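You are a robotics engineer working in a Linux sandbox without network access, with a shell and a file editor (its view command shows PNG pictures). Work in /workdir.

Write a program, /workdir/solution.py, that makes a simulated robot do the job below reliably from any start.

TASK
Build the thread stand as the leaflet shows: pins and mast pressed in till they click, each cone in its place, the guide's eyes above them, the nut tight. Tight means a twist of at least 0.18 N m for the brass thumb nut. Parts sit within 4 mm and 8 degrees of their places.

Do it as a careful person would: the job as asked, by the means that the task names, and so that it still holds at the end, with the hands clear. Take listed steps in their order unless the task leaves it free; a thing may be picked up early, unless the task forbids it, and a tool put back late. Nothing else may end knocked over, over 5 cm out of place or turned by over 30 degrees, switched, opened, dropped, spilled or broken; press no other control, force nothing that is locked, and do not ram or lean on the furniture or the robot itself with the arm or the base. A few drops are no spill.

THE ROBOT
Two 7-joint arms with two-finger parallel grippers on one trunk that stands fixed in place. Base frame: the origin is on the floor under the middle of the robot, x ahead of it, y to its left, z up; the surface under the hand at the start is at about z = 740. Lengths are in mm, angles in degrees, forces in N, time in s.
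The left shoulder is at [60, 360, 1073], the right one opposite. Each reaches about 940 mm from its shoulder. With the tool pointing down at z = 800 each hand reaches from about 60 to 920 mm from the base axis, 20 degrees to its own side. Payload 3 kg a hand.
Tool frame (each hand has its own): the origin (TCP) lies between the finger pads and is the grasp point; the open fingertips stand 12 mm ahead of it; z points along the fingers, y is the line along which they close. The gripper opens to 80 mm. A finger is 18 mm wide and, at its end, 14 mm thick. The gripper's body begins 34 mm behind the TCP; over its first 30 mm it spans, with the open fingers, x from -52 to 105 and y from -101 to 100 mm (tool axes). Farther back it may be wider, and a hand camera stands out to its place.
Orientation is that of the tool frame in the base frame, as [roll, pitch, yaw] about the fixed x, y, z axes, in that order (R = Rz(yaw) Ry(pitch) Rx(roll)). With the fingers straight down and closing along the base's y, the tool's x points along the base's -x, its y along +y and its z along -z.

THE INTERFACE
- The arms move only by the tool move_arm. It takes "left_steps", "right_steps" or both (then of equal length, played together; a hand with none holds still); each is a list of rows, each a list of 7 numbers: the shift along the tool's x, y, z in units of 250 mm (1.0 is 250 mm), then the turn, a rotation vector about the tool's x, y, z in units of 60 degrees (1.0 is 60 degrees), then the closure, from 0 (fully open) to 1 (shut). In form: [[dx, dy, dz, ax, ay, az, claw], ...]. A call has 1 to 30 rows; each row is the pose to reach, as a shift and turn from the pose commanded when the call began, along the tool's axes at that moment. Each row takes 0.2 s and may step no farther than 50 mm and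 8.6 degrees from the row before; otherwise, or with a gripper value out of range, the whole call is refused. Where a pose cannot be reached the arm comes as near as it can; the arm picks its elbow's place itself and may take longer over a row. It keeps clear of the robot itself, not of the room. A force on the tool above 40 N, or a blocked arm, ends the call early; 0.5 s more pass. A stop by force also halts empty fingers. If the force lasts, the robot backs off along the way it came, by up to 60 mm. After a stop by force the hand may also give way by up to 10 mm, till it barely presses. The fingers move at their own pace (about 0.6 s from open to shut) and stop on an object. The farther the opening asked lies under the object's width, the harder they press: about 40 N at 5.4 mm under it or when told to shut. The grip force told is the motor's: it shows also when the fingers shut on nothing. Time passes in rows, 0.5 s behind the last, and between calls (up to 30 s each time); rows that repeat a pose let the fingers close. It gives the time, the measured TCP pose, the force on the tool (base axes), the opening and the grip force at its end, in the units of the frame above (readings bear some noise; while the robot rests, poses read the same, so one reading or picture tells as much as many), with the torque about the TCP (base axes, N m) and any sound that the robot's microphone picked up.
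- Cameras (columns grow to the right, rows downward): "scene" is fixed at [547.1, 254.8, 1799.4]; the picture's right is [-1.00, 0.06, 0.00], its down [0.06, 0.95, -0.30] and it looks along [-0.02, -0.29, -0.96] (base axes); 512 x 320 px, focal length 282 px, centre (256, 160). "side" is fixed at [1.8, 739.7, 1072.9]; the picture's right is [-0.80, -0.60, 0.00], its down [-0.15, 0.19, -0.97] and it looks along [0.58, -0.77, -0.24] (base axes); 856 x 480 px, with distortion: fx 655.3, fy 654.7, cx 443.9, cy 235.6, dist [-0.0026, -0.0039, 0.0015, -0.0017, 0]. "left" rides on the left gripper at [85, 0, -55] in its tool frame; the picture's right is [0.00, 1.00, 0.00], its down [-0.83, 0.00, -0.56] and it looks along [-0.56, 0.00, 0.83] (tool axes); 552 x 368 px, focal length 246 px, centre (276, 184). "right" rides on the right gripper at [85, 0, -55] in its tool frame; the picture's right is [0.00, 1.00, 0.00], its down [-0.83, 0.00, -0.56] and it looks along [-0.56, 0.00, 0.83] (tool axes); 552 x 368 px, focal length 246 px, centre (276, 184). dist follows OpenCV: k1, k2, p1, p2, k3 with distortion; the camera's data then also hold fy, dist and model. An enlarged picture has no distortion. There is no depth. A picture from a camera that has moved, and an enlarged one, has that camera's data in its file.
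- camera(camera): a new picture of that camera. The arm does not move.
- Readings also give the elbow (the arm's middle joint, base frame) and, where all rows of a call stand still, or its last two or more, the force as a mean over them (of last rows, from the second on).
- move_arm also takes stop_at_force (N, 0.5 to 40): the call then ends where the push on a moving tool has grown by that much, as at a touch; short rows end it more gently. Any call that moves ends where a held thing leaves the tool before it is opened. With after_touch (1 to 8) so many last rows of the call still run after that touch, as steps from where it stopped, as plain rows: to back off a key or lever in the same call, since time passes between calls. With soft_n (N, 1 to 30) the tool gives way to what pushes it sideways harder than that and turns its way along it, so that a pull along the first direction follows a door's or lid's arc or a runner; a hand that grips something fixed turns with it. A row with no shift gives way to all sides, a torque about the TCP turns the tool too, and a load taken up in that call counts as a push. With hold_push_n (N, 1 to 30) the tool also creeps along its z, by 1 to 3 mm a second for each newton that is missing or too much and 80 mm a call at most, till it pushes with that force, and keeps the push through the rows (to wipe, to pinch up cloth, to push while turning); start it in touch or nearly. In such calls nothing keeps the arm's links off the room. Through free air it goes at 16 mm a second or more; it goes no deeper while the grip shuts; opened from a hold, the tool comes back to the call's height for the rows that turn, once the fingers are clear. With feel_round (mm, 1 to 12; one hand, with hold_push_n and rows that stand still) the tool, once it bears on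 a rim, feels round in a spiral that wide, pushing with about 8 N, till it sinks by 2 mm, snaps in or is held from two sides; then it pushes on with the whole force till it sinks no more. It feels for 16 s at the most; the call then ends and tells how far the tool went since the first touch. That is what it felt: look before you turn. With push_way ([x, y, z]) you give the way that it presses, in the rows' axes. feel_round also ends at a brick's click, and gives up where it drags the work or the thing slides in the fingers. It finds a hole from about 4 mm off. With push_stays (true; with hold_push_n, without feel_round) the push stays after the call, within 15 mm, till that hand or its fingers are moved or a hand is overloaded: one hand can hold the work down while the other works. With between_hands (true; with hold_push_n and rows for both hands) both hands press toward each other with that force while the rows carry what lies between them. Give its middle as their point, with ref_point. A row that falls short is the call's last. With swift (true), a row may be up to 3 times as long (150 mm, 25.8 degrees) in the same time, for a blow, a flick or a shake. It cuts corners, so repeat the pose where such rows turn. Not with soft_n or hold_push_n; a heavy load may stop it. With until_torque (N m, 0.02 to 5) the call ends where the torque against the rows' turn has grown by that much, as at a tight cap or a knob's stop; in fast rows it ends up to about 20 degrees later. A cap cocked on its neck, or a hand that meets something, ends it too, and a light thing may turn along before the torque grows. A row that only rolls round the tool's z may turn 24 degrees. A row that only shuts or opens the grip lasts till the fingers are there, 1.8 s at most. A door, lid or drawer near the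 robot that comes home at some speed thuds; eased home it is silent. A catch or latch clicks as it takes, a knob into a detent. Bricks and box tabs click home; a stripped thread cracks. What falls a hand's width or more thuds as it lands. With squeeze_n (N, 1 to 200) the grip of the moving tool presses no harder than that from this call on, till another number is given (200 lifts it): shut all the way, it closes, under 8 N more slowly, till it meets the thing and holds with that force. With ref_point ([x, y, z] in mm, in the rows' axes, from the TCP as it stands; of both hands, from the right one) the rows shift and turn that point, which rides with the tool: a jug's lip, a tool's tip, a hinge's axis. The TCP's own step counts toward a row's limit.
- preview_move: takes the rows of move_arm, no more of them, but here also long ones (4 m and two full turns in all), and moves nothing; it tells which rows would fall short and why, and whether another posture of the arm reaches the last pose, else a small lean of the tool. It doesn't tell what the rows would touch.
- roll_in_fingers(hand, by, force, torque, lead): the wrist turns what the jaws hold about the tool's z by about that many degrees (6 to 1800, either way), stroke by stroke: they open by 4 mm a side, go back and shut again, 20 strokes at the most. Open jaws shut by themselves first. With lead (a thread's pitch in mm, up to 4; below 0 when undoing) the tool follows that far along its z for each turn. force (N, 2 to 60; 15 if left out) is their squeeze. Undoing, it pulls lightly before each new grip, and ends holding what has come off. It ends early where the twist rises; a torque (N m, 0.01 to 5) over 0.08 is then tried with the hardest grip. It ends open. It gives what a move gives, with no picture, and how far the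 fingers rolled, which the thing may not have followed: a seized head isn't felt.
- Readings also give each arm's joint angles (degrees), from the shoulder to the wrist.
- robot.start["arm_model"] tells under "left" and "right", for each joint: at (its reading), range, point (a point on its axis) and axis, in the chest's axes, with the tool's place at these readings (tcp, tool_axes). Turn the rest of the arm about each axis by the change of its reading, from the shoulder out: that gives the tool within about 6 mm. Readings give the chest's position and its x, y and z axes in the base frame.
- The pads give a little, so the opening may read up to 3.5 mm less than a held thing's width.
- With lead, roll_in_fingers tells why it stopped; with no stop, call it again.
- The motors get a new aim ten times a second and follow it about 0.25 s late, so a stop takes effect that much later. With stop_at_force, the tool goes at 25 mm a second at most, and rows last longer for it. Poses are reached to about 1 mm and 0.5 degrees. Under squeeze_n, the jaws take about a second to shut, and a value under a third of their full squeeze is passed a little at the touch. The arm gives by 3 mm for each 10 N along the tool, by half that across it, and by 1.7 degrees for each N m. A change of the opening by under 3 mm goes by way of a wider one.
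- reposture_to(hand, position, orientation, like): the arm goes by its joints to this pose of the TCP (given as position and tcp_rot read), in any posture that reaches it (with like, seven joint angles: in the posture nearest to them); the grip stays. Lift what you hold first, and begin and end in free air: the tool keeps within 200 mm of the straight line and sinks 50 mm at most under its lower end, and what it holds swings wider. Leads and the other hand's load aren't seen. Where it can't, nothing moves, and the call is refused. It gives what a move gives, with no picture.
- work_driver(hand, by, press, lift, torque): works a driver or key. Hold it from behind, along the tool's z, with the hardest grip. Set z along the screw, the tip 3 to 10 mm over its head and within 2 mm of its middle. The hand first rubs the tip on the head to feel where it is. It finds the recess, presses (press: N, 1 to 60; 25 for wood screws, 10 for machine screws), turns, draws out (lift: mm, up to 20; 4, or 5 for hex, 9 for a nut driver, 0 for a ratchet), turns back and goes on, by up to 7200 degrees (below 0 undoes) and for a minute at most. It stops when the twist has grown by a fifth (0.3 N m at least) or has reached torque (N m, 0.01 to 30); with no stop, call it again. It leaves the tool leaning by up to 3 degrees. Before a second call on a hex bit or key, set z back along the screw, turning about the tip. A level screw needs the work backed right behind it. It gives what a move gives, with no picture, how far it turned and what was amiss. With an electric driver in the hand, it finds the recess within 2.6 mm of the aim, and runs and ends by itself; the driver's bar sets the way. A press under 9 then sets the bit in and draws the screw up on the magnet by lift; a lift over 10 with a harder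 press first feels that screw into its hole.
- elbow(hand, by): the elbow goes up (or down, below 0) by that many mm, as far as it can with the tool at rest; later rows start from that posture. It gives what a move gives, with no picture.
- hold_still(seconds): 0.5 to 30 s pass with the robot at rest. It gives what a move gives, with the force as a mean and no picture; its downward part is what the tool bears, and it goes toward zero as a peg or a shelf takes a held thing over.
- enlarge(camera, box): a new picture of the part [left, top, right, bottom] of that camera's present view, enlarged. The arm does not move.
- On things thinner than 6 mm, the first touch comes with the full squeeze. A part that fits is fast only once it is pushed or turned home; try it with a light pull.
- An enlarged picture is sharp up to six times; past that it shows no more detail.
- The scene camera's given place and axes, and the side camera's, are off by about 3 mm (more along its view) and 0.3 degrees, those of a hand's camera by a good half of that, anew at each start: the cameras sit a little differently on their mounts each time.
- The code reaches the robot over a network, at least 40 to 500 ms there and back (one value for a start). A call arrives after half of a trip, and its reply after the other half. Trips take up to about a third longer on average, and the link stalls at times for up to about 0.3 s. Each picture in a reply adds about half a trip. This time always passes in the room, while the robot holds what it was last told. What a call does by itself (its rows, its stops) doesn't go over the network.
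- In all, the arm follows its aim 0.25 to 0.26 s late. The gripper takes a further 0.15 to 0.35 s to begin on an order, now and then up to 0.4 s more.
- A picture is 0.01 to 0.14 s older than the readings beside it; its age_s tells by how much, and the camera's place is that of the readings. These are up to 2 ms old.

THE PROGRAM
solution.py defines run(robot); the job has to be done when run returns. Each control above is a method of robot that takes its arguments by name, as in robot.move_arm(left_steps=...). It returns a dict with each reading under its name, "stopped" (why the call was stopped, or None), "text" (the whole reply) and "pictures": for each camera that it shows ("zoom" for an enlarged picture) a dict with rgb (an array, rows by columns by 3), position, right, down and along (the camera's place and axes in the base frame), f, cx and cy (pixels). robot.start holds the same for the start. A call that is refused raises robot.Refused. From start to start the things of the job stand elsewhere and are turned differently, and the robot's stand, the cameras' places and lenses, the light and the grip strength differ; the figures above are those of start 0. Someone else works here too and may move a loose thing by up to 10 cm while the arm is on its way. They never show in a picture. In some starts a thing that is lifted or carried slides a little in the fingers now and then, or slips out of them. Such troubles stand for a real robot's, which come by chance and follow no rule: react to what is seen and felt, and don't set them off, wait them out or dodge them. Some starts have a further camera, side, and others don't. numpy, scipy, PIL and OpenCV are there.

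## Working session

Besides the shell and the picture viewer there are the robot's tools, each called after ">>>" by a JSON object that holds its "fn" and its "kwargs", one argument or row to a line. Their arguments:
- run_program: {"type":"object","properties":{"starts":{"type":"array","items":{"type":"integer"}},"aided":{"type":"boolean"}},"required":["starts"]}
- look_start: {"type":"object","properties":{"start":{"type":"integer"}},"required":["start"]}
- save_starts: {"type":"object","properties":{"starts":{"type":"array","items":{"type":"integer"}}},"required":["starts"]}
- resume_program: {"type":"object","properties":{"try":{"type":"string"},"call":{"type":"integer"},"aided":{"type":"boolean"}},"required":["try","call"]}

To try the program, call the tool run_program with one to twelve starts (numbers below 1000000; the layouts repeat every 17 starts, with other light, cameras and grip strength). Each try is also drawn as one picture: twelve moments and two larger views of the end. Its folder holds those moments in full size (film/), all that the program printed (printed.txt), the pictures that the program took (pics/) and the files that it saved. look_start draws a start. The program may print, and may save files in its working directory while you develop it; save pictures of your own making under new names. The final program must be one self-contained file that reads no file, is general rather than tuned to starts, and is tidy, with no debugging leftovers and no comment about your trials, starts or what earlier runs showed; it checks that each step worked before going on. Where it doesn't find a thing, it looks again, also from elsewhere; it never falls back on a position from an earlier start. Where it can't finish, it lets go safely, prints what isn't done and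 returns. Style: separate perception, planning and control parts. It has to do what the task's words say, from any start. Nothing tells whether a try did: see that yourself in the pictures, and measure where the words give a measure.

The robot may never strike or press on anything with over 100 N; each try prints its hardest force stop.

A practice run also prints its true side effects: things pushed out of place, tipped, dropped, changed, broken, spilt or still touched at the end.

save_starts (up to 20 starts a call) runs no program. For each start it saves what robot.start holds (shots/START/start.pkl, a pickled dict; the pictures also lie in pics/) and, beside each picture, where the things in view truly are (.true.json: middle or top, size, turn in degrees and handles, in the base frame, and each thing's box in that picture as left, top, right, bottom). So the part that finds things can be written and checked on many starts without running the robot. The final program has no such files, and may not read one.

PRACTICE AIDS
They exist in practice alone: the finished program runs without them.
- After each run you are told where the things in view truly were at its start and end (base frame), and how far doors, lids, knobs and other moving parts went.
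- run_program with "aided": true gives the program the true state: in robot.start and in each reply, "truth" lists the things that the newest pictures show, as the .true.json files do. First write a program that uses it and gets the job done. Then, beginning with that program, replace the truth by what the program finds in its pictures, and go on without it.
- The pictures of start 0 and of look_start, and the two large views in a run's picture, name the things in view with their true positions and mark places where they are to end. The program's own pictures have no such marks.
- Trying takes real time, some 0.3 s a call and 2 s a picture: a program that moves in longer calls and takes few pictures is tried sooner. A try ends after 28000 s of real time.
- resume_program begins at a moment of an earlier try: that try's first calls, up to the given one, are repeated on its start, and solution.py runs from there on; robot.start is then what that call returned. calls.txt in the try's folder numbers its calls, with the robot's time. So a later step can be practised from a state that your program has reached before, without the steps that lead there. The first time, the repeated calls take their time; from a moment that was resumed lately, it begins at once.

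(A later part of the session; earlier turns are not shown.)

View /workdir/runs/022_start35/film.png

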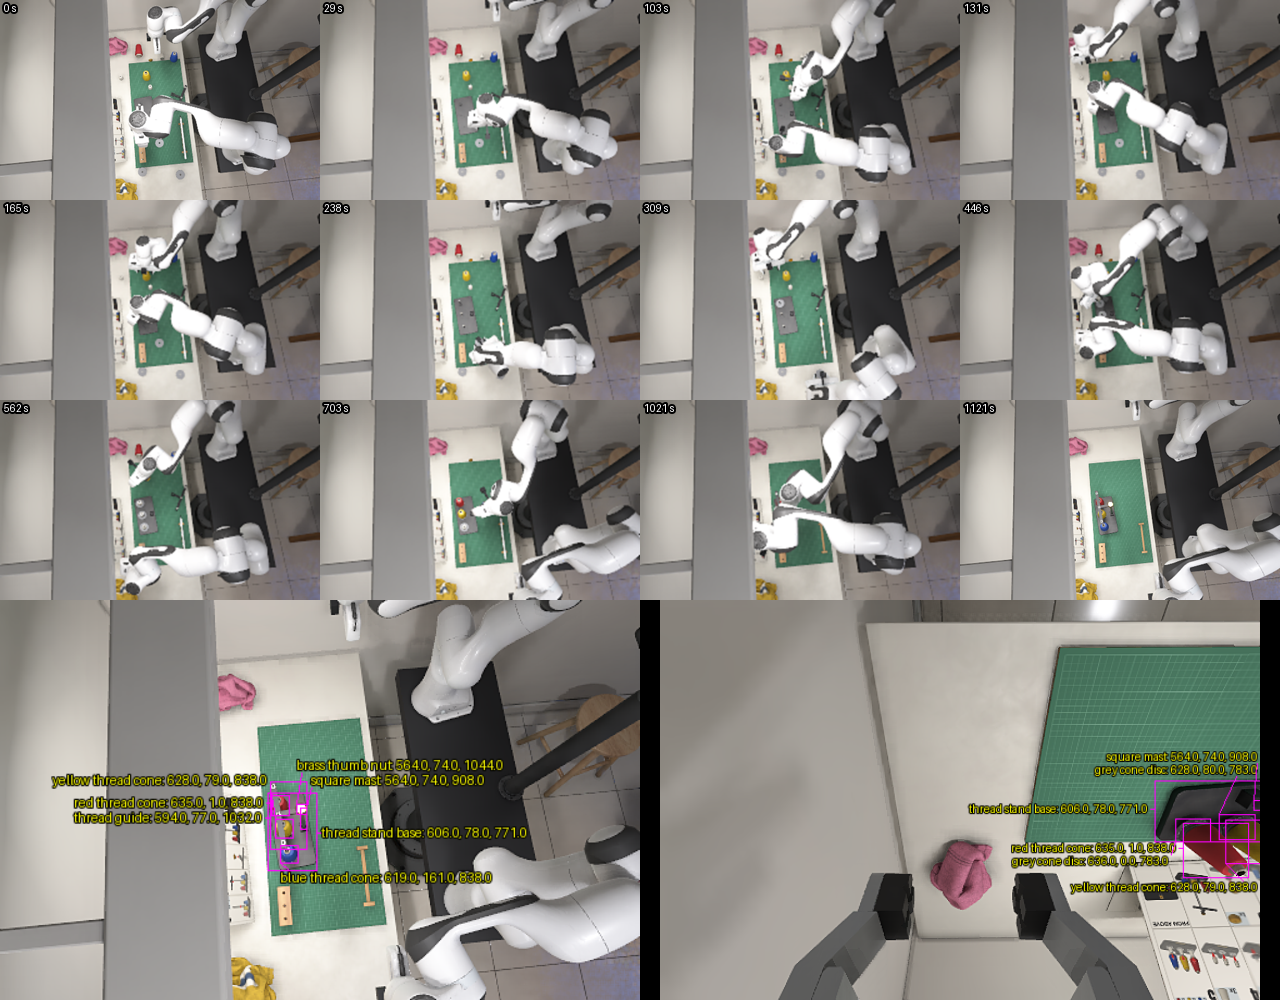

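```bash
cd /workdir && sed -n '190,216p;244,252p;280,296p' runs/022_start39/log.txt | cut -c1-210
```

```text
  c180 t332 l move 3  [572.4, 304.8, 783.0] F [-0.1, 0.5, -0.6] op 54.1 ey 334  
  c181 t334 l move 8 {'stop_at_force': 3} [573.7, 303.6, 762.0] F [-0.7, -0.6, 0.5] op 54.1 ey 329 stopped in row 8 (left hand): the force on the tool changed by as much as was asked; the commanded pose now lie
  c182 t336 l move 2 {'stop_at_force': 3} [573.6, 303.8, 762.0] F [-0.3, -1.1, -0.5] op 54.1 ey 329 stopped in row 2 (left hand): the force on the tool changed by as much as was asked; the commanded pose now li
  c183 t337 l move 1  [573.7, 303.8, 762.0] F [0.0, -1.5, 0.4] op 67.1 ey 329  
  c184 t339 l move 5 {'stop_at_force': 12} [574.5, 302.8, 807.7] F [0.2, -0.6, -0.2] op 67.1 ey 334  
STEP middle disc call 184 cpu 133
PLAN disc [574.47 303.96 753.15] direct left cost 2.23 pitch 46 h 16 slide 18 out [0. 0. 0.] pick y -60 place y -90 7s
  c185 t352 l move 24  [571.8, 302.5, 879.5] F [0.0, -0.1, -0.3] op 70.0 ey 331  
  c186 t354 l move 8  [570.7, 303.1, 817.9] F [-0.5, -0.4, 0.5] op 70.0 ey 305  
f020 part disc r 0.73 seen 1.00 at [574.69 304.02 749.04] d [ 0.07  0.05 -0.12] [ 0. -0. -0.] sd [0.5 0.5 0.6] tilt 0.2 ERR [0.8 0.1 0. ] tilt 0
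  c188 t356 l move 3  [572.8, 303.1, 810.7] F [0.1, 1.1, 0.8] op 70.0 ey 306  
  c189 t358 l move 6 {'stop_at_force': 6.0} [571.5, 302.7, 767.2] F [-0.2, 0.5, -0.2] op 70.0 ey 293  
  c190 t359 l move 2  [572.7, 301.6, 764.0] F [0.1, -1.4, 0.5] op 70.0 ey 293  
  c191 t360 l move 2  [571.9, 302.9, 765.4] F [0.0, -0.4, -0.8] op 70.0 ey 294  
  c192 t362 l move 1  [572.0, 302.6, 765.4] F [-0.2, -0.2, -0.1] op 53.5 ey 294  
  c193 t363 l move 3 {'stop_at_force': 12} [573.2, 302.5, 781.0] F [0.1, -0.1, 0.3] op 53.5 ey 298  
  c194 t364 l move 3  [573.8, 303.7, 820.9] F [0.4, -0.6, -0.3] op 53.5 ey 307  
  c195 t367 l move 11  [514.8, 34.7, 910.5] F [1.4, 0.0, 0.2] op 53.5 ey 278  
f021 load disc r 0.65 seen 0.89 at [520.79  34.69 894.17] d [2.91 0.05 0.02] [0.1 0.5 0. ] sd [0.5 0.5 0.8] tilt 0.2 ERR [ 1.  -0.3 -0.8] tilt 0
f021 load pin r 0.55 seen 0.83 at [5.5171e+02 5.0000e-01 7.6613e+02] d [ 0.29 -0.95  0.06] [0.7 0.5 0. ] sd [0.5 0.6 1. ] tilt 0.8 ERR [ 1.  -0.1 -0.9] tilt 0
  c197 t384 l move 4  [547.5, -1.2, 907.8] F [-0.2, -0.2, -0.3] op 53.4 ey 251  
  c198 t385 l move 4  [547.0, -2.4, 891.3] F [-0.9, -0.1, -0.1] op 53.4 ey 243  
  c199 t386 l move 2  [545.9, -1.3, 891.5] F [0.4, 0.2, -1.0] op 53.4 ey 244  
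f022 load disc r 0.66 seen 0.87 at [551.58  -1.06 874.59] d [-0.25  0.26 -0.62] [0.3 2.  0.2] sd [0.5 0.5 0.7] tilt 1.9 ERR [ 0.9 -0.1 -0.4] tilt 2
f022 load pin r 0.00 seen 0.00 at [5.5171e+02 5.0000e-01 7.6613e+02] d [0. 0. 0.] [0. 0. 0.] sd [0.7 0.7 1.1] tilt 0.8 ERR [ 1.  -0.1 -0.9] tilt 0
PRINT the base is not where it was; trying again
  c201 t402 l move 5 {'stop_at_force': 15} [545.5, -2.6, 930.9] F [0.1, -0.4, 0.4] op 53.4 ey 258  
f026 load disc r 0.66 seen 0.85 at [504.2  -79.4  891.45] d [-0.14  0.21 -0.47] [-0.1  1.7  0.1] sd [0.5 0.5 0.8] tilt 1.6 ERR [ 1.5  0.6 -0.6] tilt 1
f026 load pin r 0.56 seen 0.86 at [551.47 -79.28 767.14] d [ 0.63 -0.29  0.03] [ 0.4  0.5 -0. ] sd [0.6 0.5 1. ] tilt 0.7 ERR [1.  0.4 0.1] tilt 0
  c234 t492 l move 4  [549.6, -79.3, 909.3] F [0.4, -0.6, -0.2] op 53.0 ey 219  
  c235 t493 l move 4  [548.6, -82.4, 892.5] F [0.3, 0.3, 0.0] op 53.0 ey 217  
  c236 t494 l move 2  [549.6, -81.3, 892.3] F [-0.7, -0.1, -0.6] op 53.0 ey 217  
f027 load disc r 0.67 seen 0.85 at [552.35 -80.59 875.57] d [-0.23 -0.31 -0.15] [-0.6  0.5 -0.1] sd [0.5 0.5 0.8] tilt 0.8 ERR [ 0.6  0.5 -0.4] tilt 2
f027 load pin r 0.00 seen 0.00 at [551.47 -79.28 767.14] d [0. 0. 0.] [0. 0. 0.] sd [0.7 0.6 1.1] tilt 0.7 ERR [1.  0.4 0.1] tilt 0
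PRINT the base is not where it was; trying again
  c238 t511 l move 5 {'stop_at_force': 15} [549.9, -82.9, 931.0] F [0.1, 0.0, -0.5] op 53.0 ey 227  
  c270 t588 l move 11  [517.8, 31.1, 909.8] F [0.1, -0.3, -0.1] op 53.0 ey 277  
f031 load disc r 0.62 seen 0.89 at [520.78  31.1  891.32] d [ 0.27 -0.01 -2.45] [ 0.   1.9 -0. ] sd [0.5 0.5 0.8] tilt 1.9 ERR [ 1.1  0.1 -0.7] tilt 1
f031 load pin r 0.56 seen 0.74 at [5.5164e+02 4.3000e-01 7.6713e+02] d [0.28 0.28 0.  ] [-0.1 -0.1  0. ] sd [0.5 0.6 1. ] tilt 0.8 ERR [ 1.  -0.1  0.1] tilt 0
  c272 t604 l move 4  [548.4, -0.5, 908.9] F [-0.4, -0.7, 1.2] op 53.0 ey 259  
  c273 t605 l move 3  [549.6, 0.2, 894.7] F [-0.5, 0.0, -0.4] op 53.0 ey 254  
f032 load disc r 0.65 seen 0.89 at [5.5313e+02 3.4000e-01 8.7645e+02] d [-0.08  0.16  0.11] [0.3 0.9 0.1] sd [0.5 0.5 0.7] tilt 0.7 ERR [ 1.3  0.3 -0.5] tilt 3
f032 load pin r 0.00 seen 0.00 at [5.5164e+02 4.3000e-01 7.6713e+02] d [0. 0. 0.] [0. 0. 0.] sd [0.7 0.7 1.1] tilt 0.8 ERR [ 1.  -0.1  0.1] tilt 0
PRINT the base is not where it was; trying again
  c275 t621 l move 5 {'stop_at_force': 15} [549.0, -0.4, 934.1] F [1.0, -0.5, -1.0] op 53.0 ey 269  
  c276 t623 l move 11  [563.2, 149.0, 907.9] F [1.1, 0.4, 0.0] op 0.0 ey 303 stopped in row 6 (left hand): the held thing left the tool; the commanded pose is now the measured one 
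PRINT the disc slipped out of the fingers
  c277 t625 l move 5 {'stop_at_force': 15} [561.4, 144.2, 948.9] F [0.3, -0.1, -0.6] op 0.0 ey 317  
  c278 t626 l move 1  [561.4, 144.2, 949.0] F [-0.3, -0.7, -0.5] op 70.0 ey 317  
  c279 t632 l move 21  [556.6, 47.4, 1023.3] F [-0.4, 0.0, 0.0] op 70.0 ey 269  
  c281 t635 l move 14  [525.9, -0.1, 1023.7] F [-0.2, 0.1, -0.4] op 70.0 ey 267  
  c283 t639 l move 14  [557.1, -43.9, 1024.9] F [-0.2, -0.2, -0.3] op 70.0 ey 263  
FOUND disc 0.71 [563.13 132.32 767.22] tilt 32 head 112.1 ERR [0.1 0.3 0.2] tilt 32
```

```bash
cd /workdir && for s in 35 36 39 44; do echo "== $s"; grep -a -E "roll" runs/022_start$s/log.txt | cut -c1-330; done
```

```text
== 35
  c431 t956 r roll 0 {'by': 1800, 'force': 15, 'torque': 0.2, 'lead': 1} [564.1, 74.6, 1055.9] F [-0.1, 0.5, -0.1] op 42.1 ey -237  fingers rolled: 960.0 | strokes: 6
  c432 t1021 r roll 0 {'by': 1800, 'force': 15, 'torque': 0.2, 'lead': 1} [563.8, 74.7, 1052.5] F [0.1, 0.4, -0.2] op 42.1 ey -236  fingers rolled: 900.0 | strokes: 6
  c433 t1096 r roll 0 {'by': 1800, 'force': 15, 'torque': 0.2, 'lead': 1} [564.1, 75.0, 1051.2] F [0.1, -0.5, 0.1] op 42.0 ey -252 the twist at the wrist rose to the torque asked for fingers rolled: 776.0 | strokes: 7
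  c434 t1106 r roll 0 {'by': 120, 'force': 15, 'torque': 0.3, 'lead': 1} [563.6, 74.9, 1051.2] F [0.1, -0.6, -0.2] op 42.1 ey -236  fingers rolled: 120.0 | strokes: 2
== 36
  c509 t1094 r roll 0 {'by': 1800, 'force': 15, 'torque': 0.2, 'lead': 1} [551.0, -22.1, 1057.5] F [1.5, 1.0, -0.5] op 42.9 ey -289  fingers rolled: 960.0 | strokes: 6
  c510 t1158 r roll 0 {'by': 1800, 'force': 15, 'torque': 0.2, 'lead': 1} [550.8, -21.3, 1054.6] F [0.6, -0.6, -0.2] op 41.9 ey -286  fingers rolled: 900.0 | strokes: 6
  c511 t1234 r roll 0 {'by': 1800, 'force': 15, 'torque': 0.2, 'lead': 1} [550.9, -21.0, 1054.4] F [0.5, 0.4, 0.1] op 42.0 ey -296 the twist at the wrist rose to the torque asked for fingers rolled: 617.0 | strokes: 8
  c512 t1244 r roll 0 {'by': 120, 'force': 15, 'torque': 0.3, 'lead': 1} [550.7, -21.9, 1053.9] F [0.7, -0.4, -0.4] op 42.0 ey -290  fingers rolled: 120.0 | strokes: 2
== 39
  c673 t1555 r roll 0 {'by': 1800, 'force': 15, 'torque': 0.2, 'lead': 1} [615.4, -0.2, 1056.3] F [-0.5, -0.3, 0.4] op 42.0 ey -265  fingers rolled: 970.0 | strokes: 6
  c674 t1621 r roll 0 {'by': 1800, 'force': 15, 'torque': 0.2, 'lead': 1} [615.4, -0.5, 1053.5] F [-0.1, -0.1, 0.1] op 42.0 ey -265  fingers rolled: 890.0 | strokes: 6
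  c675 t1681 r roll 0 {'by': 1800, 'force': 15, 'torque': 0.2, 'lead': 1} [615.4, -0.4, 1052.8] F [0.3, -0.9, 0.1] op 42.2 ey -287 the twist at the wrist rose to the torque asked for fingers rolled: 415.0 | strokes: 6
  c676 t1691 r roll 0 {'by': 120, 'force': 15, 'torque': 0.3, 'lead': 1} [615.7, 0.1, 1052.8] F [-0.1, -0.7, -0.3] op 42.3 ey -272  fingers rolled: 120.0 | strokes: 2
== 44
  c592 t1179 l roll 0 {'by': 1800, 'force': 15, 'torque': 0.2, 'lead': 1} [715.5, 100.1, 1057.1] F [-1.0, 0.0, 0.2] op 43.0 ey 327  fingers rolled: 1120.0 | strokes: 7
  c593 t1243 l roll 0 {'by': 1800, 'force': 15, 'torque': 0.2, 'lead': 1} [715.0, 99.9, 1054.7] F [-0.6, 0.4, -0.1] op 42.1 ey 328  fingers rolled: 900.0 | strokes: 6
  c594 t1271 l roll 0 {'by': 1800, 'force': 15, 'torque': 0.2, 'lead': 1} [714.7, 100.2, 1054.7] F [-0.4, 0.3, -0.7] op 42.0 ey 320 the twist at the wrist rose to the torque asked for fingers rolled: 163.0 | strokes: 3
  c595 t1288 l roll 0 {'by': 120, 'force': 15, 'torque': 0.3, 'lead': 1} [716.2, 100.1, 1055.0] F [0.0, -0.4, 0.0] op 42.0 ey 320  fingers rolled: 120.0 | strokes: 2
```

```bash
cd /workdir && sed -n '330,338p;452,459p' runs/022_start39/log.txt | cut -c1-190; echo; sed -n '459,475p' runs/022_start39/log.txt | grep -a -E "FOUND|STEP|PLAN" | cut -c1-190;  sed -n '574,600p' runs/022_start39/log.txt | grep -a -v "^  c"| cut -c1-190; echo 36; sed -n '466,490p' runs/022_start36/log.txt | grep -a -v "^  c"| cut -c1-190; echo 44; sed -n '205,264p;440,470p' runs/022_start44/log.txt | grep -a -v "^  c"| cut -c1-190
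```

```text
  c317 t709 l move 24  [503.7, 54.4, 915.1] F [-0.2, 0.0, 0.2] op 53.4 ey 286  
  c318 t713 l move 17  [503.3, -81.6, 908.3] F [-0.6, 0.2, -0.6] op 53.4 ey 212  
f038 load disc r 0.67 seen 0.85 at [510.4  -79.83 891.72] d [ 4.07  1.01 -0.29] [-0.4  1.3 -0. ] sd [0.5 0.5 0.8] tilt 1.2 ERR [ 0.6  0.2 -0.3] tilt 1
f038 load pin r 0.54 seen 0.87 at [551.6  -79.4  767.16] d [-0.17 -0.13 -0.  ] [ 0.  -0.1 -0. ] sd [0.6 0.5 1. ] tilt 0.6 ERR [1.  0.2 0.2] tilt 0
  c320 t731 l move 4  [546.1, -81.9, 909.7] F [-0.1, -0.5, -0.2] op 53.4 ey 203  
  c321 t733 l move 4  [544.6, -83.0, 891.9] F [-0.4, -0.7, -0.1] op 53.4 ey 198  
f039 load disc r 0.67 seen 0.85 at [552.09 -80.99 875.66] d [0.06 0.05 0.17] [0.1 0.3 0. ] sd [0.5 0.5 0.8] tilt 0.2 ERR [ 1.3  0.  -0.3] tilt 2
f039 load pin r 0.00 seen 0.00 at [551.6  -79.4  767.16] d [0. 0. 0.] [0. 0. 0.] sd [0.7 0.7 1.1] tilt 0.6 ERR [1.  0.2 0.2] tilt 0
PRINT the base is not where it was; trying again
f053 seat insert r 0.64 seen 0.91 at [550.61  80.66 787.24] d [-0.05  0.5   0.19] [-0.3  0.2 -0.1] sd [0.9 1.  1.1] tilt 0.4 ERR [ 0.7 -0.2  0.2] tilt 0
PRINT left insert: done
STEP middle insert call 437 cpu 337
PLAN insert [ 565.61 -180.04  767.5 ] direct right cost 0.72 pitch 0 h 25 slide 24 out [0. 0. 0.] pick y 165 place y 135 15s
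  c438 t1014 r move 16  [565.2, -181.1, 829.2] F [-0.1, 0.8, 0.1] op 42.1 ey -282  
f054 part insert r 0.00 seen 1.00 at [ 565.69 -180.21  749.22] d [0. 0. 0.] [0. 0. 0.] sd [5.  5.  0.7] tilt 0.6 ERR [31.6 94.   0.2] tilt 0
PRINT the insert is not where it was; trying again
  c440 t1020 r move 25  [549.9, -136.3, 1025.9] F [1.1, -0.2, 0.5] op 42.1 ey -326  

FOUND blue cone 0.30 [ 766.04 -307.16  791.03] tilt 0 head 0.0 ERR [-27.    4.8  28. ] tilt 96
FOUND insert 0.68 [ 534.16 -273.9   768.17] tilt 0 head -0.0 ERR [0.2 0.1 0.2] tilt 0
STEP right insert call 445 cpu 358
PLAN insert [ 534.16 -273.9   768.17] direct right cost 1.01 pitch 50 h 30 slide 0 out [0. 0. 0.] pick y 75 place y 45 19s
STEP blue cone call 547 cpu 407
PLAN blue cone [ 766.04 -307.16  791.03] direct right cost 0.05 pitch 0 h 82 slide 0 out [0. 0. 0.] pick y 90 place y 135 5s
f072 part blue cone r 0.17 seen 1.00 at [ 765.12 -306.16  740.02] d [-1.1   0.97 -0.  ] [-0.  0.  0.] sd [1.8 1.4 0.7] tilt 0.0 ERR [-28.1   5.8  28. ] tilt 96
PRINT the blue cone is not where it was; trying again
FOUND blue cone 0.60 [ 792.96 -311.92  762.76] tilt 96 head 172.6 ERR [-0.   0.1 -0.2] tilt 96
STEP blue cone call 555 cpu 417
PLAN blue cone [ 792.96 -311.92  762.76] direct right cost 2.12 pitch 96 h 49 slide 0 out [0. 0. 0.] pick y -101 place y -0 5s
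f074 part blue cone r 0.58 seen 1.00 at [ 743.32 -303.47  768.2 ] d [ 0.33 -0.24 -1.  ] [-0.   0.  -0.1] sd [0.6 0.5 0.8] tilt 96.2 ERR [ 0.3 -0.1 -0.4] tilt 96
36
f056 seat mast r 0.51 seen 0.61 at [551.74 -23.64 766.48] d [-0.32 -0.11 -0.09] [-0.2 -0.4 -1.5] sd [1.2 1.9 1.2] tilt 0.4 ERR [ 0.2 -0.9 -0.3] tilt 0
PRINT mast: done
STEP guide call 435 cpu 275
PLAN guide [362.1  -64.92 754.42] direct left cost 0.26 pitch 0.0 h 14 slide 0 out [0. 0. 0.] pick y -90 place y 92 0s
f057 part guide r 0.01 seen 1.00 at [392.59 -64.84 749.38] d [0. 0. 0.] [0. 0. 0.] sd [5.  5.  0.7] tilt 0.1 ERR [-46.9   8.1   0.4] tilt 0
PRINT the guide is not where it was; trying again
FOUND guide 0.79 [423.31 -74.75 754.08] tilt 0 head -90.8 ERR [-0.7  0.2  0.1] tilt 0
STEP guide call 446 cpu 278
PLAN guide [423.31 -74.75 754.08] direct left cost 0.25 pitch 0.0 h 14 slide 0 out [0. 0. 0.] pick y -91 place y 92 0s
f059 part guide r 0.64 seen 1.00 at [453.56 -75.95 748.97] d [-0.25 -0.7  -0.1 ] [-0.  -0.  -0.1] sd [0.7 0.6 0.6] tilt 0.0 ERR [-0.9 -0.4 -0. ] tilt 0
44
f021 part disc r 0.35 seen 1.00 at [820.22 386.28 744.81] d [ 0.03  0.03 -0.13] [ 0.3  1.4 -0.1] sd [0.6 0.5 0.8] tilt 11.2 ERR [-0.8 -0.7 -0.3] tilt 10
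PRINT the disc slipped out of the fingers; trying again
FOUND disc 0.74 [837.84 385.16 744.11] tilt 0 head -0.0 ERR [-1.2  0.2  0.1] tilt 0
STEP right disc call 210 cpu 143
PLAN disc [837.84 385.16 744.11] direct None 3s
PLAN disc [837.84 385.16 744.11] detour left cost 1.09 pitch 0 h 14 slide 0 out [0. 0. 0.] pick y 90 place y 105 1s
f023 part disc r 0.53 seen 1.00 at [838.11 385.22 739.97] d [ 0.12  0.06 -0.14] [0. 0. 0.] sd [0.6 0.5 0.6] tilt 0.0 ERR [-1.   0.2 -0. ] tilt 0
f024 load disc r 0.46 seen 0.91 at [648.4  406.13 784.23] d [ 0.16  0.03 -0.24] [-0.3  0.3 -0. ] sd [1.1 0.6 1. ] tilt 0.3 ERR [-0.7  0.1  0.2] tilt 0
STEP right disc call 230 cpu 147
PLAN disc [647.21 405.44 753.08] direct left cost 1.85 pitch 40 h 16 slide 24 out [0. 0. 0.] pick y -150 place y -45 5s
f025 part disc r 0.73 seen 1.00 at [646.94 405.12 749.06] d [-0.42 -0.36 -0.02] [-0. -0.  0.] sd [0.5 0.5 0.6] tilt 0.1 ERR [-1.  -0.   0.1] tilt 0
f026 load disc r 0.68 seen 0.87 at [605.13  20.84 891.12] d [ 0.11  0.28 -0.75] [-1.8  2.   0. ] sd [0.5 0.5 0.8] tilt 2.8 ERR [-0.6  0.1 -0.9] tilt 1
f026 load pin r 0.56 seen 0.86 at [650.71  19.91 766.46] d [ 0.78 -0.54  0.04] [0.3 0.8 0. ] sd [0.6 0.5 1. ] tilt 0.7 ERR [-0.7 -0.1 -0.5] tilt 1
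f027 load disc r 0.68 seen 0.91 at [651.82  19.59 875.47] d [0.08 0.09 0.1 ] [-0.6  0.5  0. ] sd [0.5 0.5 0.8] tilt 0.8 ERR [-0.  -0.3 -0.5] tilt 2
f027 load pin r 0.00 seen 0.00 at [650.71  19.91 766.46] d [0. 0. 0.] [0. 0. 0.] sd [0.7 0.7 1.1] tilt 0.7 ERR [-0.7 -0.1 -0.5] tilt 1
PRINT the base is not where it was; trying again
PRINT the red cone slipped out of the fingers; trying again
FOUND red cone 0.74 [ 644.04 -108.25  799.88] tilt 0 head 0.0 ERR [ 0.   0.8 -0.1] tilt 0
STEP yellow cone call 429 cpu 254
PLAN yellow cone [ 505.7  -285.24  790.93] direct right cost 0.48 pitch 20 h 82 slide 0 out [0. 0. 0.] pick y 75 place y -105 5s
f052 part yellow cone r 0.52 seen 1.00 at [ 505.83 -284.87  739.85] d [ 0.05  0.39 -0.21] [-0.  -0.1 -0. ] sd [0.6 0.5 0.7] tilt 0.1 ERR [-0.2  0.2 -0.1] tilt 0
f053 load yellow cone r 0.58 seen 0.95 at [634.15 116.39 891.39] d [-0.43  0.9  -0.16] [ 0.2 -0.2  0. ] sd [0.5 0.5 0.6] tilt 0.5 ERR [-0.2  0.2 -0.6] tilt 0
f053 load pin r 0.42 seen 0.48 at [650.44 100.05 767.07] d [-0.61  0.55 -0.61] [-0.5 -0.6 -0. ] sd [0.6 0.6 0.7] tilt 1.3 ERR [0.1 0.1 0.1] tilt 1
```

```bash
cd /workdir && cat src/45_closeups.py && sed -n '/^def viewpoints/,$p' src/55_room.py && cat dev/fv.py
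```

```text
# ======================================================================================
# Perception: close looks at things whose place is nearly known
# ======================================================================================


@dataclass
class Estimate:
    thing: Thing
    T: np.ndarray
    belief: np.ndarray      # information matrix of a shift and a turn about the shape's middle
    others: tuple = ()      # further poses that it may have
    rating: float = 0.0     # of the view that bears it out best
    seen: float = 0.0


def loosened(belief, shift_sigma, turn_sigma=0.05):
    return np.linalg.inv(np.linalg.inv(belief) + np.linalg.inv(prior(shift_sigma, turn_sigma)))


def resting_estimate(thing, reach=5.0):
    flat = thing.kind.symmetry or abs(thing.T[2, 2]) > 0.9995
    return Estimate(thing, thing.T, prior([reach, reach, 0.6 if flat else 1], [0.3, 0.3, reach / 2] if flat else 3))


def post_estimate(thing):
    """A pin or the mast stands in its hole, where it may lean a little."""
    lean = np.degrees(2.5 / (2 * thing.shape.middle[2]))
    upright = aligned(thing.T, Z)
    others = [upright] + [upright @ turn(apply(turn(Z, angle), X), 1.3 * lean) for angle in range(0, 360, 60)]
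    return Estimate(thing, thing.T, prior(0.9, [lean, lean, 1], lever=thing.T[:3, 3] - thing.middle), others)


def held_estimate(thing, tool, held):
    """A part in the fingers may have slid along them or turned between them."""
    swings = np.degrees([-7, 0, 7] / np.float64(max(thing.shape.radius, 20)))
    others = [tool @ shift(x, 0, z) @ turn(Y, a) @ held for x in (-8, 0, 8) for z in (-8, 0, 8) for a in swings]
    belief = prior([4, 0.5, 4], [1.5, 5, 1.5], tool, tool[:3, 3] - apply(tool @ held, thing.shape.middle))
    return Estimate(thing, tool @ held, belief, others)


def seated_estimate(thing, depth):
    """A part that was let go may have been caught above its seat."""
    return Estimate(thing, thing.T, prior([2, 2, 3], 3), [raised(thing.T, height) for height in np.arange(6, depth + 6, 6)])


def fit_view(estimate, view):
    kind, belief = estimate.thing.kind, loosened(estimate.belief, view.doubt)
    fit = best_fit(kind, [estimate.T], [view], 4, belief)
    if estimate.others and fit.seen > 0.05 and fit.score < 0.62:
        other = best_fit(kind, estimate.others, [view], 4 if len(estimate.others) > 7 else 2, belief)
        if other.rating > 1.1 * fit.rating + 0.02:
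            return other
    return fit


def measure(estimates, views, scene):
    """The estimates, improved by the views.

    Each view may be shifted as a whole, as far as it is in doubt, so that it counts mainly for
    how the things lie to each other.
    """
    fits = [[fit_view(e, view.behind(scene.blockers(but=[e.thing]))) for view in views] for e in estimates]
    first, size = 6 * len(estimates), 6 * len(estimates) + 3 * len(views)
    known = np.diag(np.r_[np.zeros(first), np.repeat([view.doubt ** -2 for view in views], 3)])
    terms = []
    for i, estimate in enumerate(estimates):
        known[6 * i:6 * i + 6, 6 * i:6 * i + 6] = estimate.belief
        for k, fit in enumerate(fits[i]):
            A = np.eye(6, size, 6 * i) + np.vstack([np.eye(3, size, first + 3 * k), np.zeros((3, size))])
            terms.append((A, 0.3 * fit.firmness * np.clip(5 * fit.rating - 0.8, 0, 1), difference(fit.T, estimate.T, estimate.thing.shape)))
    weights = np.ones(len(terms))
    for _ in range(4):
        spread = np.linalg.inv(known + sum(w * A.T @ H @ A for w, (A, H, _) in zip(weights, terms)))
        steps = spread @ sum(w * A.T @ H @ d for w, (A, H, d) in zip(weights, terms))
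        weights = [1 / (1 + (d - A @ steps) @ H @ (d - A @ steps) / 20) for A, H, d in terms]
    return [Estimate(e.thing, nudged(e.T, steps[i:i + 6], apply(e.T, e.thing.shape.middle)), loosened(np.linalg.inv(spread[i:i + 6, i:i + 6]), 0.4),
                     rating=max(fit.rating for fit in own), seen=max(fit.seen for fit in own))
            for i, e, own in zip(range(0, first, 6), estimates, fits)]


def refit_mast(T, views):
    """The best fit of the lying mast either way round; its ends are too small to count in a search."""
    flipped = T @ shift(0, 0, 282) @ turn(Y, 180)
    poses = [A @ shift(0, 0, along) for A in (T, flipped) for along in range(-32, 33, 8)]
    return best_fit(KINDS["mast"], poses, views, 5, prior([5, 5, 0.5], [0.3, 0.3, 2]))
def viewpoints(arm, now, target, subjects, blockers, room, eyes, slants=(50, 65, 80)):
    """Tool poses from which a free hand sees the subjects at the target, the best first.

    It is better to look from another side than the eyes that have looked already.
    """
    poses = [now] + [looking_at(target, azimuth, slant, distance, 18 if slant > 40 else 5)
                     for azimuth in range(0, 360, 20) for slant in slants for distance in (300, 390, 480)]
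    postures, strains = arm.solve(poses)
    rated = []
    for T, posture, strain in zip(poses, postures, strains):
        eye = (T @ CAMERA)[:3, 3]
        if strain > 0.9 or not in_picture(T, target) or norm(eye - target) > 500:
            continue
        clear = room.to_all(arm, posture, T)
        if clear > 25:
            apart = min([np.sin(np.radians(angle_between(eye - target, other - target))) for other in eyes], default=1)
            effort = 0.3 * strain + (FAR - clear) / 100 + norm(eye - target) / 1500 + (0.12 + gap(T, now)[0] / 4000) * (T is not now)
            rated.append((effort - 1.5 * sight(eye, target, subjects, blockers) - 0.9 * apart, T))
    return [T for _, T in sorted(rated, key=lambda r: r[0])]
"""fv.py RUN n n n .. [-s scale] : stack the fit pictures"""
import sys,glob,cv2,numpy as np
a=sys.argv[1:]; sc=1
if '-s' in a: i=a.index('-s'); sc=float(a[i+1]); del a[i:i+2]
run=a[0]; ims=[]
for n in a[1:]:
    r=run
    if ':' in n: r,n=n.split(':')
    im=cv2.imread(glob.glob(f'/workdir/runs/{r}/fits/f{int(n):03d}_*.jpg')[0])
    for k in range(im.shape[1]//552):
        t=im[:,k*552:(k+1)*552].copy(); cv2.putText(t,n,(5,20),0,.7,(0,0,255),2); ims.append(cv2.resize(t,None,fx=sc,fy=sc,interpolation=cv2.INTER_AREA))
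cols=min(len(ims),2 if sc>.8 else 3 if sc>.6 else 4)
while len(ims)%cols: ims.append(0*ims[0])
cv2.imwrite('/workdir/pics/t.png',np.vstack([np.hstack(ims[i:i+cols]) for i in range(0,len(ims),cols)]))
```

```bash
cd /workdir && python3 dev/fv.py 022_start39 21 22 26 27 -s 0.7
```

```text
(no output)
```

View /workdir/pics/t.png

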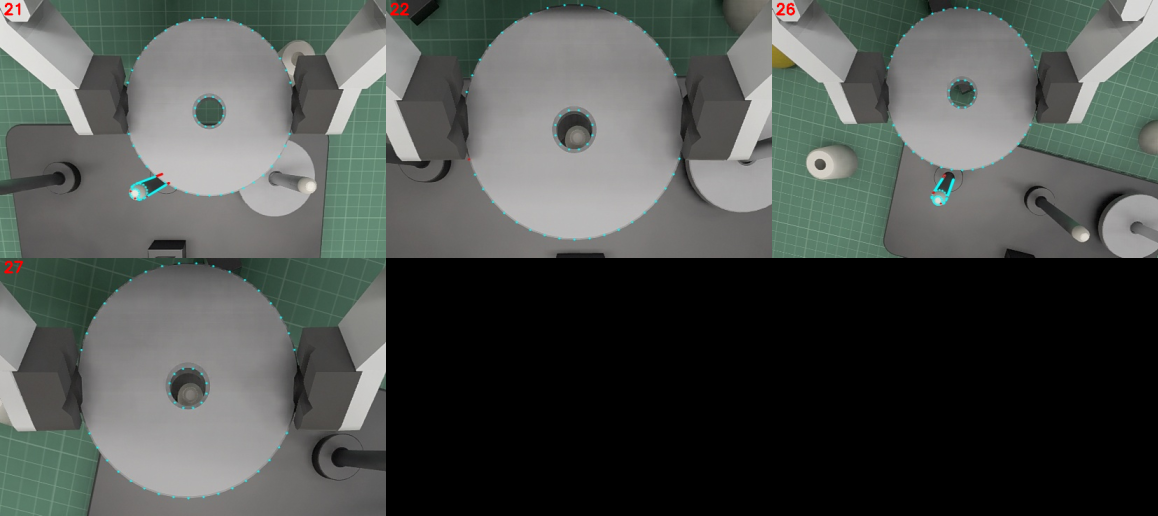

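```bash
cd /workdir && cat src/20_edges.py
```

```text
# ======================================================================================
# Perception: pictures, and the fit of a model's edges to them
# ======================================================================================


@dataclass
class Calibration:
    """What a camera's pictures need to be corrected by."""
    mount: np.ndarray = field(default_factory=lambda: np.eye(4))    # on the camera's side
    frame: np.ndarray = field(default_factory=lambda: np.eye(4))    # on the base's side
    level: float = 100.0                                            # how bright the mat's green is


class View:
    """A picture with its camera. blockers are (pose, shape) pairs that may hide things.

    doubt is how far the camera may be off, as the working hand reckons places.
    """

    def __init__(self, picture, calibration=Calibration(), blockers=(), doubt=0.25):
        axes = np.c_[picture["right"], picture["down"], picture["along"]]
        u, _, v = np.linalg.svd(axes)
        self.told = pose(u @ v, picture["position"])
        self.camera, self.level = calibration.frame @ self.told @ calibration.mount, calibration.level
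        self.f, self.centre = float(picture["f"]), np.array([picture["cx"], picture["cy"]], float)
        self.rgb = np.asarray(picture["rgb"], np.uint8)
        self.blockers, self.doubt = list(blockers), doubt
        self._nearness = {}

    @cached_property
    def tints(self):
        """Masks of the pixels of each colour."""
        r, g, b = np.moveaxis(cv2.GaussianBlur(self.rgb.astype(np.float32), (0, 0), 1.0) + 2, -1, 0)
        r, b = r / g, b / g
        green = (r < 0.82) & (b < 0.97) & (b > 0.55)
        grey = (r > 0.84) & (r < 1.12) & (b > 0.78) & (b < 1.15)
        return {"green": green, "red": (r > 1.9) & (b < 0.55 * r), "blue": (b > 1.3) & (r < 0.9),
                "yellow": (b < 0.52) & (r > 0.9) & (r < 1.7), "wood": (r > 1.1) & (r < 1.6) & (b > 0.45) & (b < 0.82),
                "dark": grey & (g < 1.25 * self.level), "pale": grey & (g > 0.7 * self.level), "any": np.ones_like(green),
                "bright": ((r > 1.4) | (b < 0.55)) & (g > 15)}

    @cached_property
    def tone(self):
        """The picture as edges are looked for in it: evened in contrast, and without the mat's grid."""
        tone = np.sqrt(self.rgb.astype(np.float32) + 12)
        mat = cv2.erode(cv2.morphologyEx(self.tints["green"].astype(np.float32), cv2.MORPH_CLOSE, np.ones((3, 3))), np.ones((3, 3)))
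        plain = cv2.GaussianBlur(tone * mat[..., None], (0, 0), 4) / (cv2.GaussianBlur(mat, (0, 0), 4)[..., None] + 1e-6)
        inside = np.clip(cv2.distanceTransform(mat.astype(np.uint8), cv2.DIST_L2, 3) / 3, 0, 1)[..., None]
        return cv2.GaussianBlur(tone + inside * (plain - tone), (0, 0), 0.7)

    def nearness(self, grain):
        """For each pixel and each of eight directions, how strong an edge runs that way close by, from 0 to 255."""
        if grain not in self._nearness:
            disc = cv2.getStructuringElement(cv2.MORPH_ELLIPSE, (4 * grain - 1,) * 2)
            self._nearness[grain] = np.stack([cv2.GaussianBlur(cv2.dilate(layer, disc), (0, 0), 0.8 * grain) for layer in self._edge_layers()], -1)
        return self._nearness[grain]

    def _edge_layers(self):
        gx, gy = (cv2.Sobel(self.tone, cv2.CV_32F, *d) / 8 for d in ((1, 0), (0, 1)))
        xx, yy, xy = (cv2.GaussianBlur((a * b).sum(-1), (0, 0), 0.8) for a, b in ((gx, gx), (gy, gy), (gx, gy)))
        strength, across = np.maximum(np.sqrt(np.hypot(xx - yy, 2 * xy)) - 0.04, 0), np.arctan2(2 * xy, xx - yy)
        strength /= strength + 0.12
        return [(255 * strength * np.exp(4 * (-np.cos(across - k * np.pi / 4) - 1))).astype(np.uint8) for k in range(8)]

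    def behind(self, blockers):
        """The same view with further blockers."""
        view = copy.copy(self)
        view.tone, view.tints, view.blockers = self.tone, self.tints, self.blockers + blockers
        return view

    @property
    def eye(self):
        return self.camera[:3, 3]

    def local(self, points):
        return (np.asarray(points, float) - self.eye) @ self.camera[:3, :3]

    def project(self, points):
        q = self.local(points)
        return self.centre + self.f * q[..., :2] / np.maximum(q[..., 2:], 1e-3)

    def scale(self, point):
        """Pixels per mm at that point."""
        return self.f / max(self.local(point)[2], 1.0)

    def ray(self, pixels):
        q = (np.asarray(pixels, float) - self.centre) / self.f
        return unit(np.concatenate([q, np.ones_like(q[..., :1])], -1) @ self.camera[:3, :3].T)

    def at_height(self, pixels, z):
        d = self.ray(pixels)
        return self.eye + d * ((z - self.eye[2]) / np.minimum(d[..., 2:], -1e-3))

    def frames(self, points, border=2):
        u = self.project(points)
        return ((u > border) & (u < np.array(self.rgb.shape[1::-1]) - border)).all(-1)

    def shows(self, points, border=2):
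        """Whether the points lie in the picture, with no blocker before them."""
        return self.frames(points, border) & unhidden(points, self.eye, self.blockers)

    def read(self, image, points):
        """The image's values at the pixels that show the points."""
        u = np.clip(self.project(points), 0, np.array(image.shape[1::-1]) - 1).astype(int)
        return image[u[..., 1], u[..., 0]]

    def pixels(self, places, points):
        """Rows and columns of the points, shifted to each of the places, and whether they lie in the picture."""
        a, b = self.local(places).astype(np.float32), (points @ self.camera[:3, :3]).astype(np.float32)
        scale = np.float32(self.f) / np.maximum(a[:, 2:] + b[:, 2], 1)
        u, v = (((a[:, k:k + 1] + b[:, k]) * scale + np.float32(self.centre[k])).astype(np.int32) for k in (0, 1))
        inside = (u > 0) & (u < self.rgb.shape[1]) & (v > 0) & (v < self.rgb.shape[0])
        return v * inside, u * inside, inside

    def has(self, tint, points):
        return self.read(self.tints[tint], points)


def unhidden(points, eye, blockers):
    seen = np.ones(np.shape(points)[:-1], bool)
    for T, shape in blockers:
        middle, lines = apply(T, shape.middle) - eye, points - eye
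        share = np.clip(lines @ middle / (lines * lines).sum(-1), 0, 1)
        close = seen & (np.linalg.norm(share[..., None] * lines - middle, axis=-1) < shape.radius)
        if close.any():
            back = inverse(T)
            seen[close] = ~shape.hides(apply(back, points[close]), apply(back, eye), skin=-0.3)
    return seen


def sample(image, pixels):
    """The image's values at these places; pixel i covers i to i + 1."""
    u = (np.asarray(pixels) - 0.5).astype(np.float32)
    flat = u.reshape(-1, 2)
    count = len(flat)
    flat = np.vstack([flat, np.zeros((-count % 1024, 2), np.float32)]).reshape(-1, 1024, 2)
    values = cv2.remap(image, flat[..., 0], flat[..., 1], cv2.INTER_LINEAR, borderMode=cv2.BORDER_REPLICATE)
    return values.reshape(-1, *image.shape[2:])[:count].reshape(u.shape[:-1] + image.shape[2:])


class EdgeSearch:
    """The edges that a view shows across the model's edges, up to reach pixels away."""

    def __init__(self, shape, T, view, reach, pivot):
        points, ways = shape.edges(apply(inverse(T), view.eye))
        points, ways = apply(T, points), ways @ T[:3, :3].T
        self.expected = len(points)
        seen = view.shows(points)
        points, ways = points[seen], ways[seen]
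        self.points, self.count, self.weights = points, len(points), np.zeros(0)
        if not self.count:
            return
        u = view.project(points)
        along = unit(view.project(points + 0.1 * ways) - u)
        self.weights = np.linalg.norm(np.cross(ways, unit(points - view.eye)), axis=1)
        across = np.c_[-along[:, 1], along[:, 0]]
        self.offsets = np.arange(-np.ceil(reach) - 2, np.ceil(reach) + 2.1, 1.0)
        line = u[:, None] + self.offsets[:, None] * across[:, None]
        strips = [sample(view.tone, line + s * along[:, None]) for s in (-1.5, 0, 1.5)]
        steep = np.linalg.norm(np.gradient(sum(strips) / 3, axis=1), axis=-1)
        slant = np.linalg.norm(strips[2] - strips[0], axis=-1) / 3
        left, middle, right = steep[:, :-2], steep[:, 1:-1], steep[:, 2:]
        strength = np.maximum(middle - 1.2 * slant[:, 1:-1] - 0.04, 0) * ((middle > left) & (middle >= right))
        self.strength = strength / (strength + 0.15)
        self.places = self.offsets[1:-1] + np.clip((left - right) / (2 * np.minimum(left - 2 * middle + right, -1e-9)), -0.5, 0.5)
        q = view.local(points)
        inward = -(across * q[:, :2]).sum(1) / q[:, 2]
        g = (np.c_[across, inward] * (view.f / q[:, 2:])) @ view.camera[:3, :3].T
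        self.jacobian = np.c_[g, np.cross(points - pivot, g)]

    def pull(self, step, blur):
        """Normal equations that draw the model, moved by step, to the edges near it."""
        miss = self.places - (self.jacobian @ step)[:, None]
        share = self.strength * np.exp(-0.5 * (miss / blur) ** 2)
        share /= share.sum(1, keepdims=True) + 0.15
        weighted = self.jacobian.T * self.weights * min(1.0, 25 / self.weights.sum()) / blur ** 2
        return (weighted * share.sum(1)) @ self.jacobian, weighted @ (share * miss).sum(1)

    def support(self, blur):
        return (self.strength * np.exp(-0.5 * (self.places / blur) ** 2)).max(1)


@dataclass
class Fit:
    T: np.ndarray
    score: float            # share of the model's visible edges that the pictures bear out
    seen: float             # share of its edges that lie in the pictures, unhidden
    firmness: np.ndarray    # information matrix of a shift and a turn about the shape's middle
    rating: float = 0.0


def prior(shift_sigma, turn_sigma, axes=np.eye(3), lever=(0, 0, 0)):
    """An information matrix from standard deviations along and about these axes.

    The shift is that of the point which lies by lever off the shape's middle.
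    """
    weights = 1 / np.r_[np.broadcast_to(shift_sigma, 3), np.radians(np.broadcast_to(turn_sigma, 3))] ** 2
    change = np.kron(np.eye(2), axes[:3, :3].T) @ at_lever(lever)
    return change.T @ np.diag(weights) @ change


def at_lever(lever):
    """The matrix that tells a shift and turn for a point that lies by lever off the pivot."""
    return np.block([[np.eye(3), np.cross(lever, np.eye(3))], [np.zeros((3, 3)), np.eye(3)]])


def difference(T, T0, shape):
    """The step, about the shape's middle, that leads from T0 to T."""
    return np.r_[apply(T, shape.middle) - apply(T0, shape.middle), np.radians(turn_vector(T[:3, :3] @ T0[:3, :3].T))]


def fit_edges(shape, T0, views, reach, belief, finest=0.3):
    """The pose near T0 at which the shape's edges lie on those of the views.

    reach is how far off T0 may be; belief is the information matrix that holds it to T0.
    """
    scales = [v.scale(apply(T0, shape.middle)) for v in views]
    finest = max(finest, 0.8 / max(scales))
    rounds = int(np.ceil(np.log(max(reach / 2 / finest, 1)) / np.log(1.7)))
    T, firmness = T0, np.zeros((6, 6))
    for blur in [*np.geomspace(max(reach / 2, finest), finest, rounds + 1), finest]:
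        pivot, blurs = apply(T, shape.middle), np.maximum(blur * np.array(scales), 0.8)
        searches = [(EdgeSearch(shape, T, v, 2.5 * b + 1, pivot), b) for v, b in zip(views, blurs)]
        if not any(s.count for s, _ in searches):
            return Fit(T0, 0.0, 0.0, firmness)
        step, off = np.zeros(6), difference(T, T0, shape)
        for _ in range(5):
            pulls = [s.pull(step, b) for s, b in searches if s.count]
            firmness = sum(h for h, _ in pulls)
            step = step + np.linalg.solve(firmness + belief, sum(g for _, g in pulls) - belief @ (off + step))
        T = nudged(T, step, pivot)
    return Fit(T, *edge_score(shape, T, views), firmness)


def edge_score(shape, T, views):
    blurs = [max(1.2, 0.5 * v.scale(apply(T, shape.middle))) for v in views]
    searches = [EdgeSearch(shape, T, v, 2.5 * blur, T[:3, 3]) for v, blur in zip(views, blurs)]
    support = sum(s.support(blur) @ s.weights for s, blur in zip(searches, blurs) if s.count)
    return support / (sum(s.weights.sum() for s in searches) + 4), sum(s.count for s in searches) / max(sum(s.expected for s in searches), 1)
```

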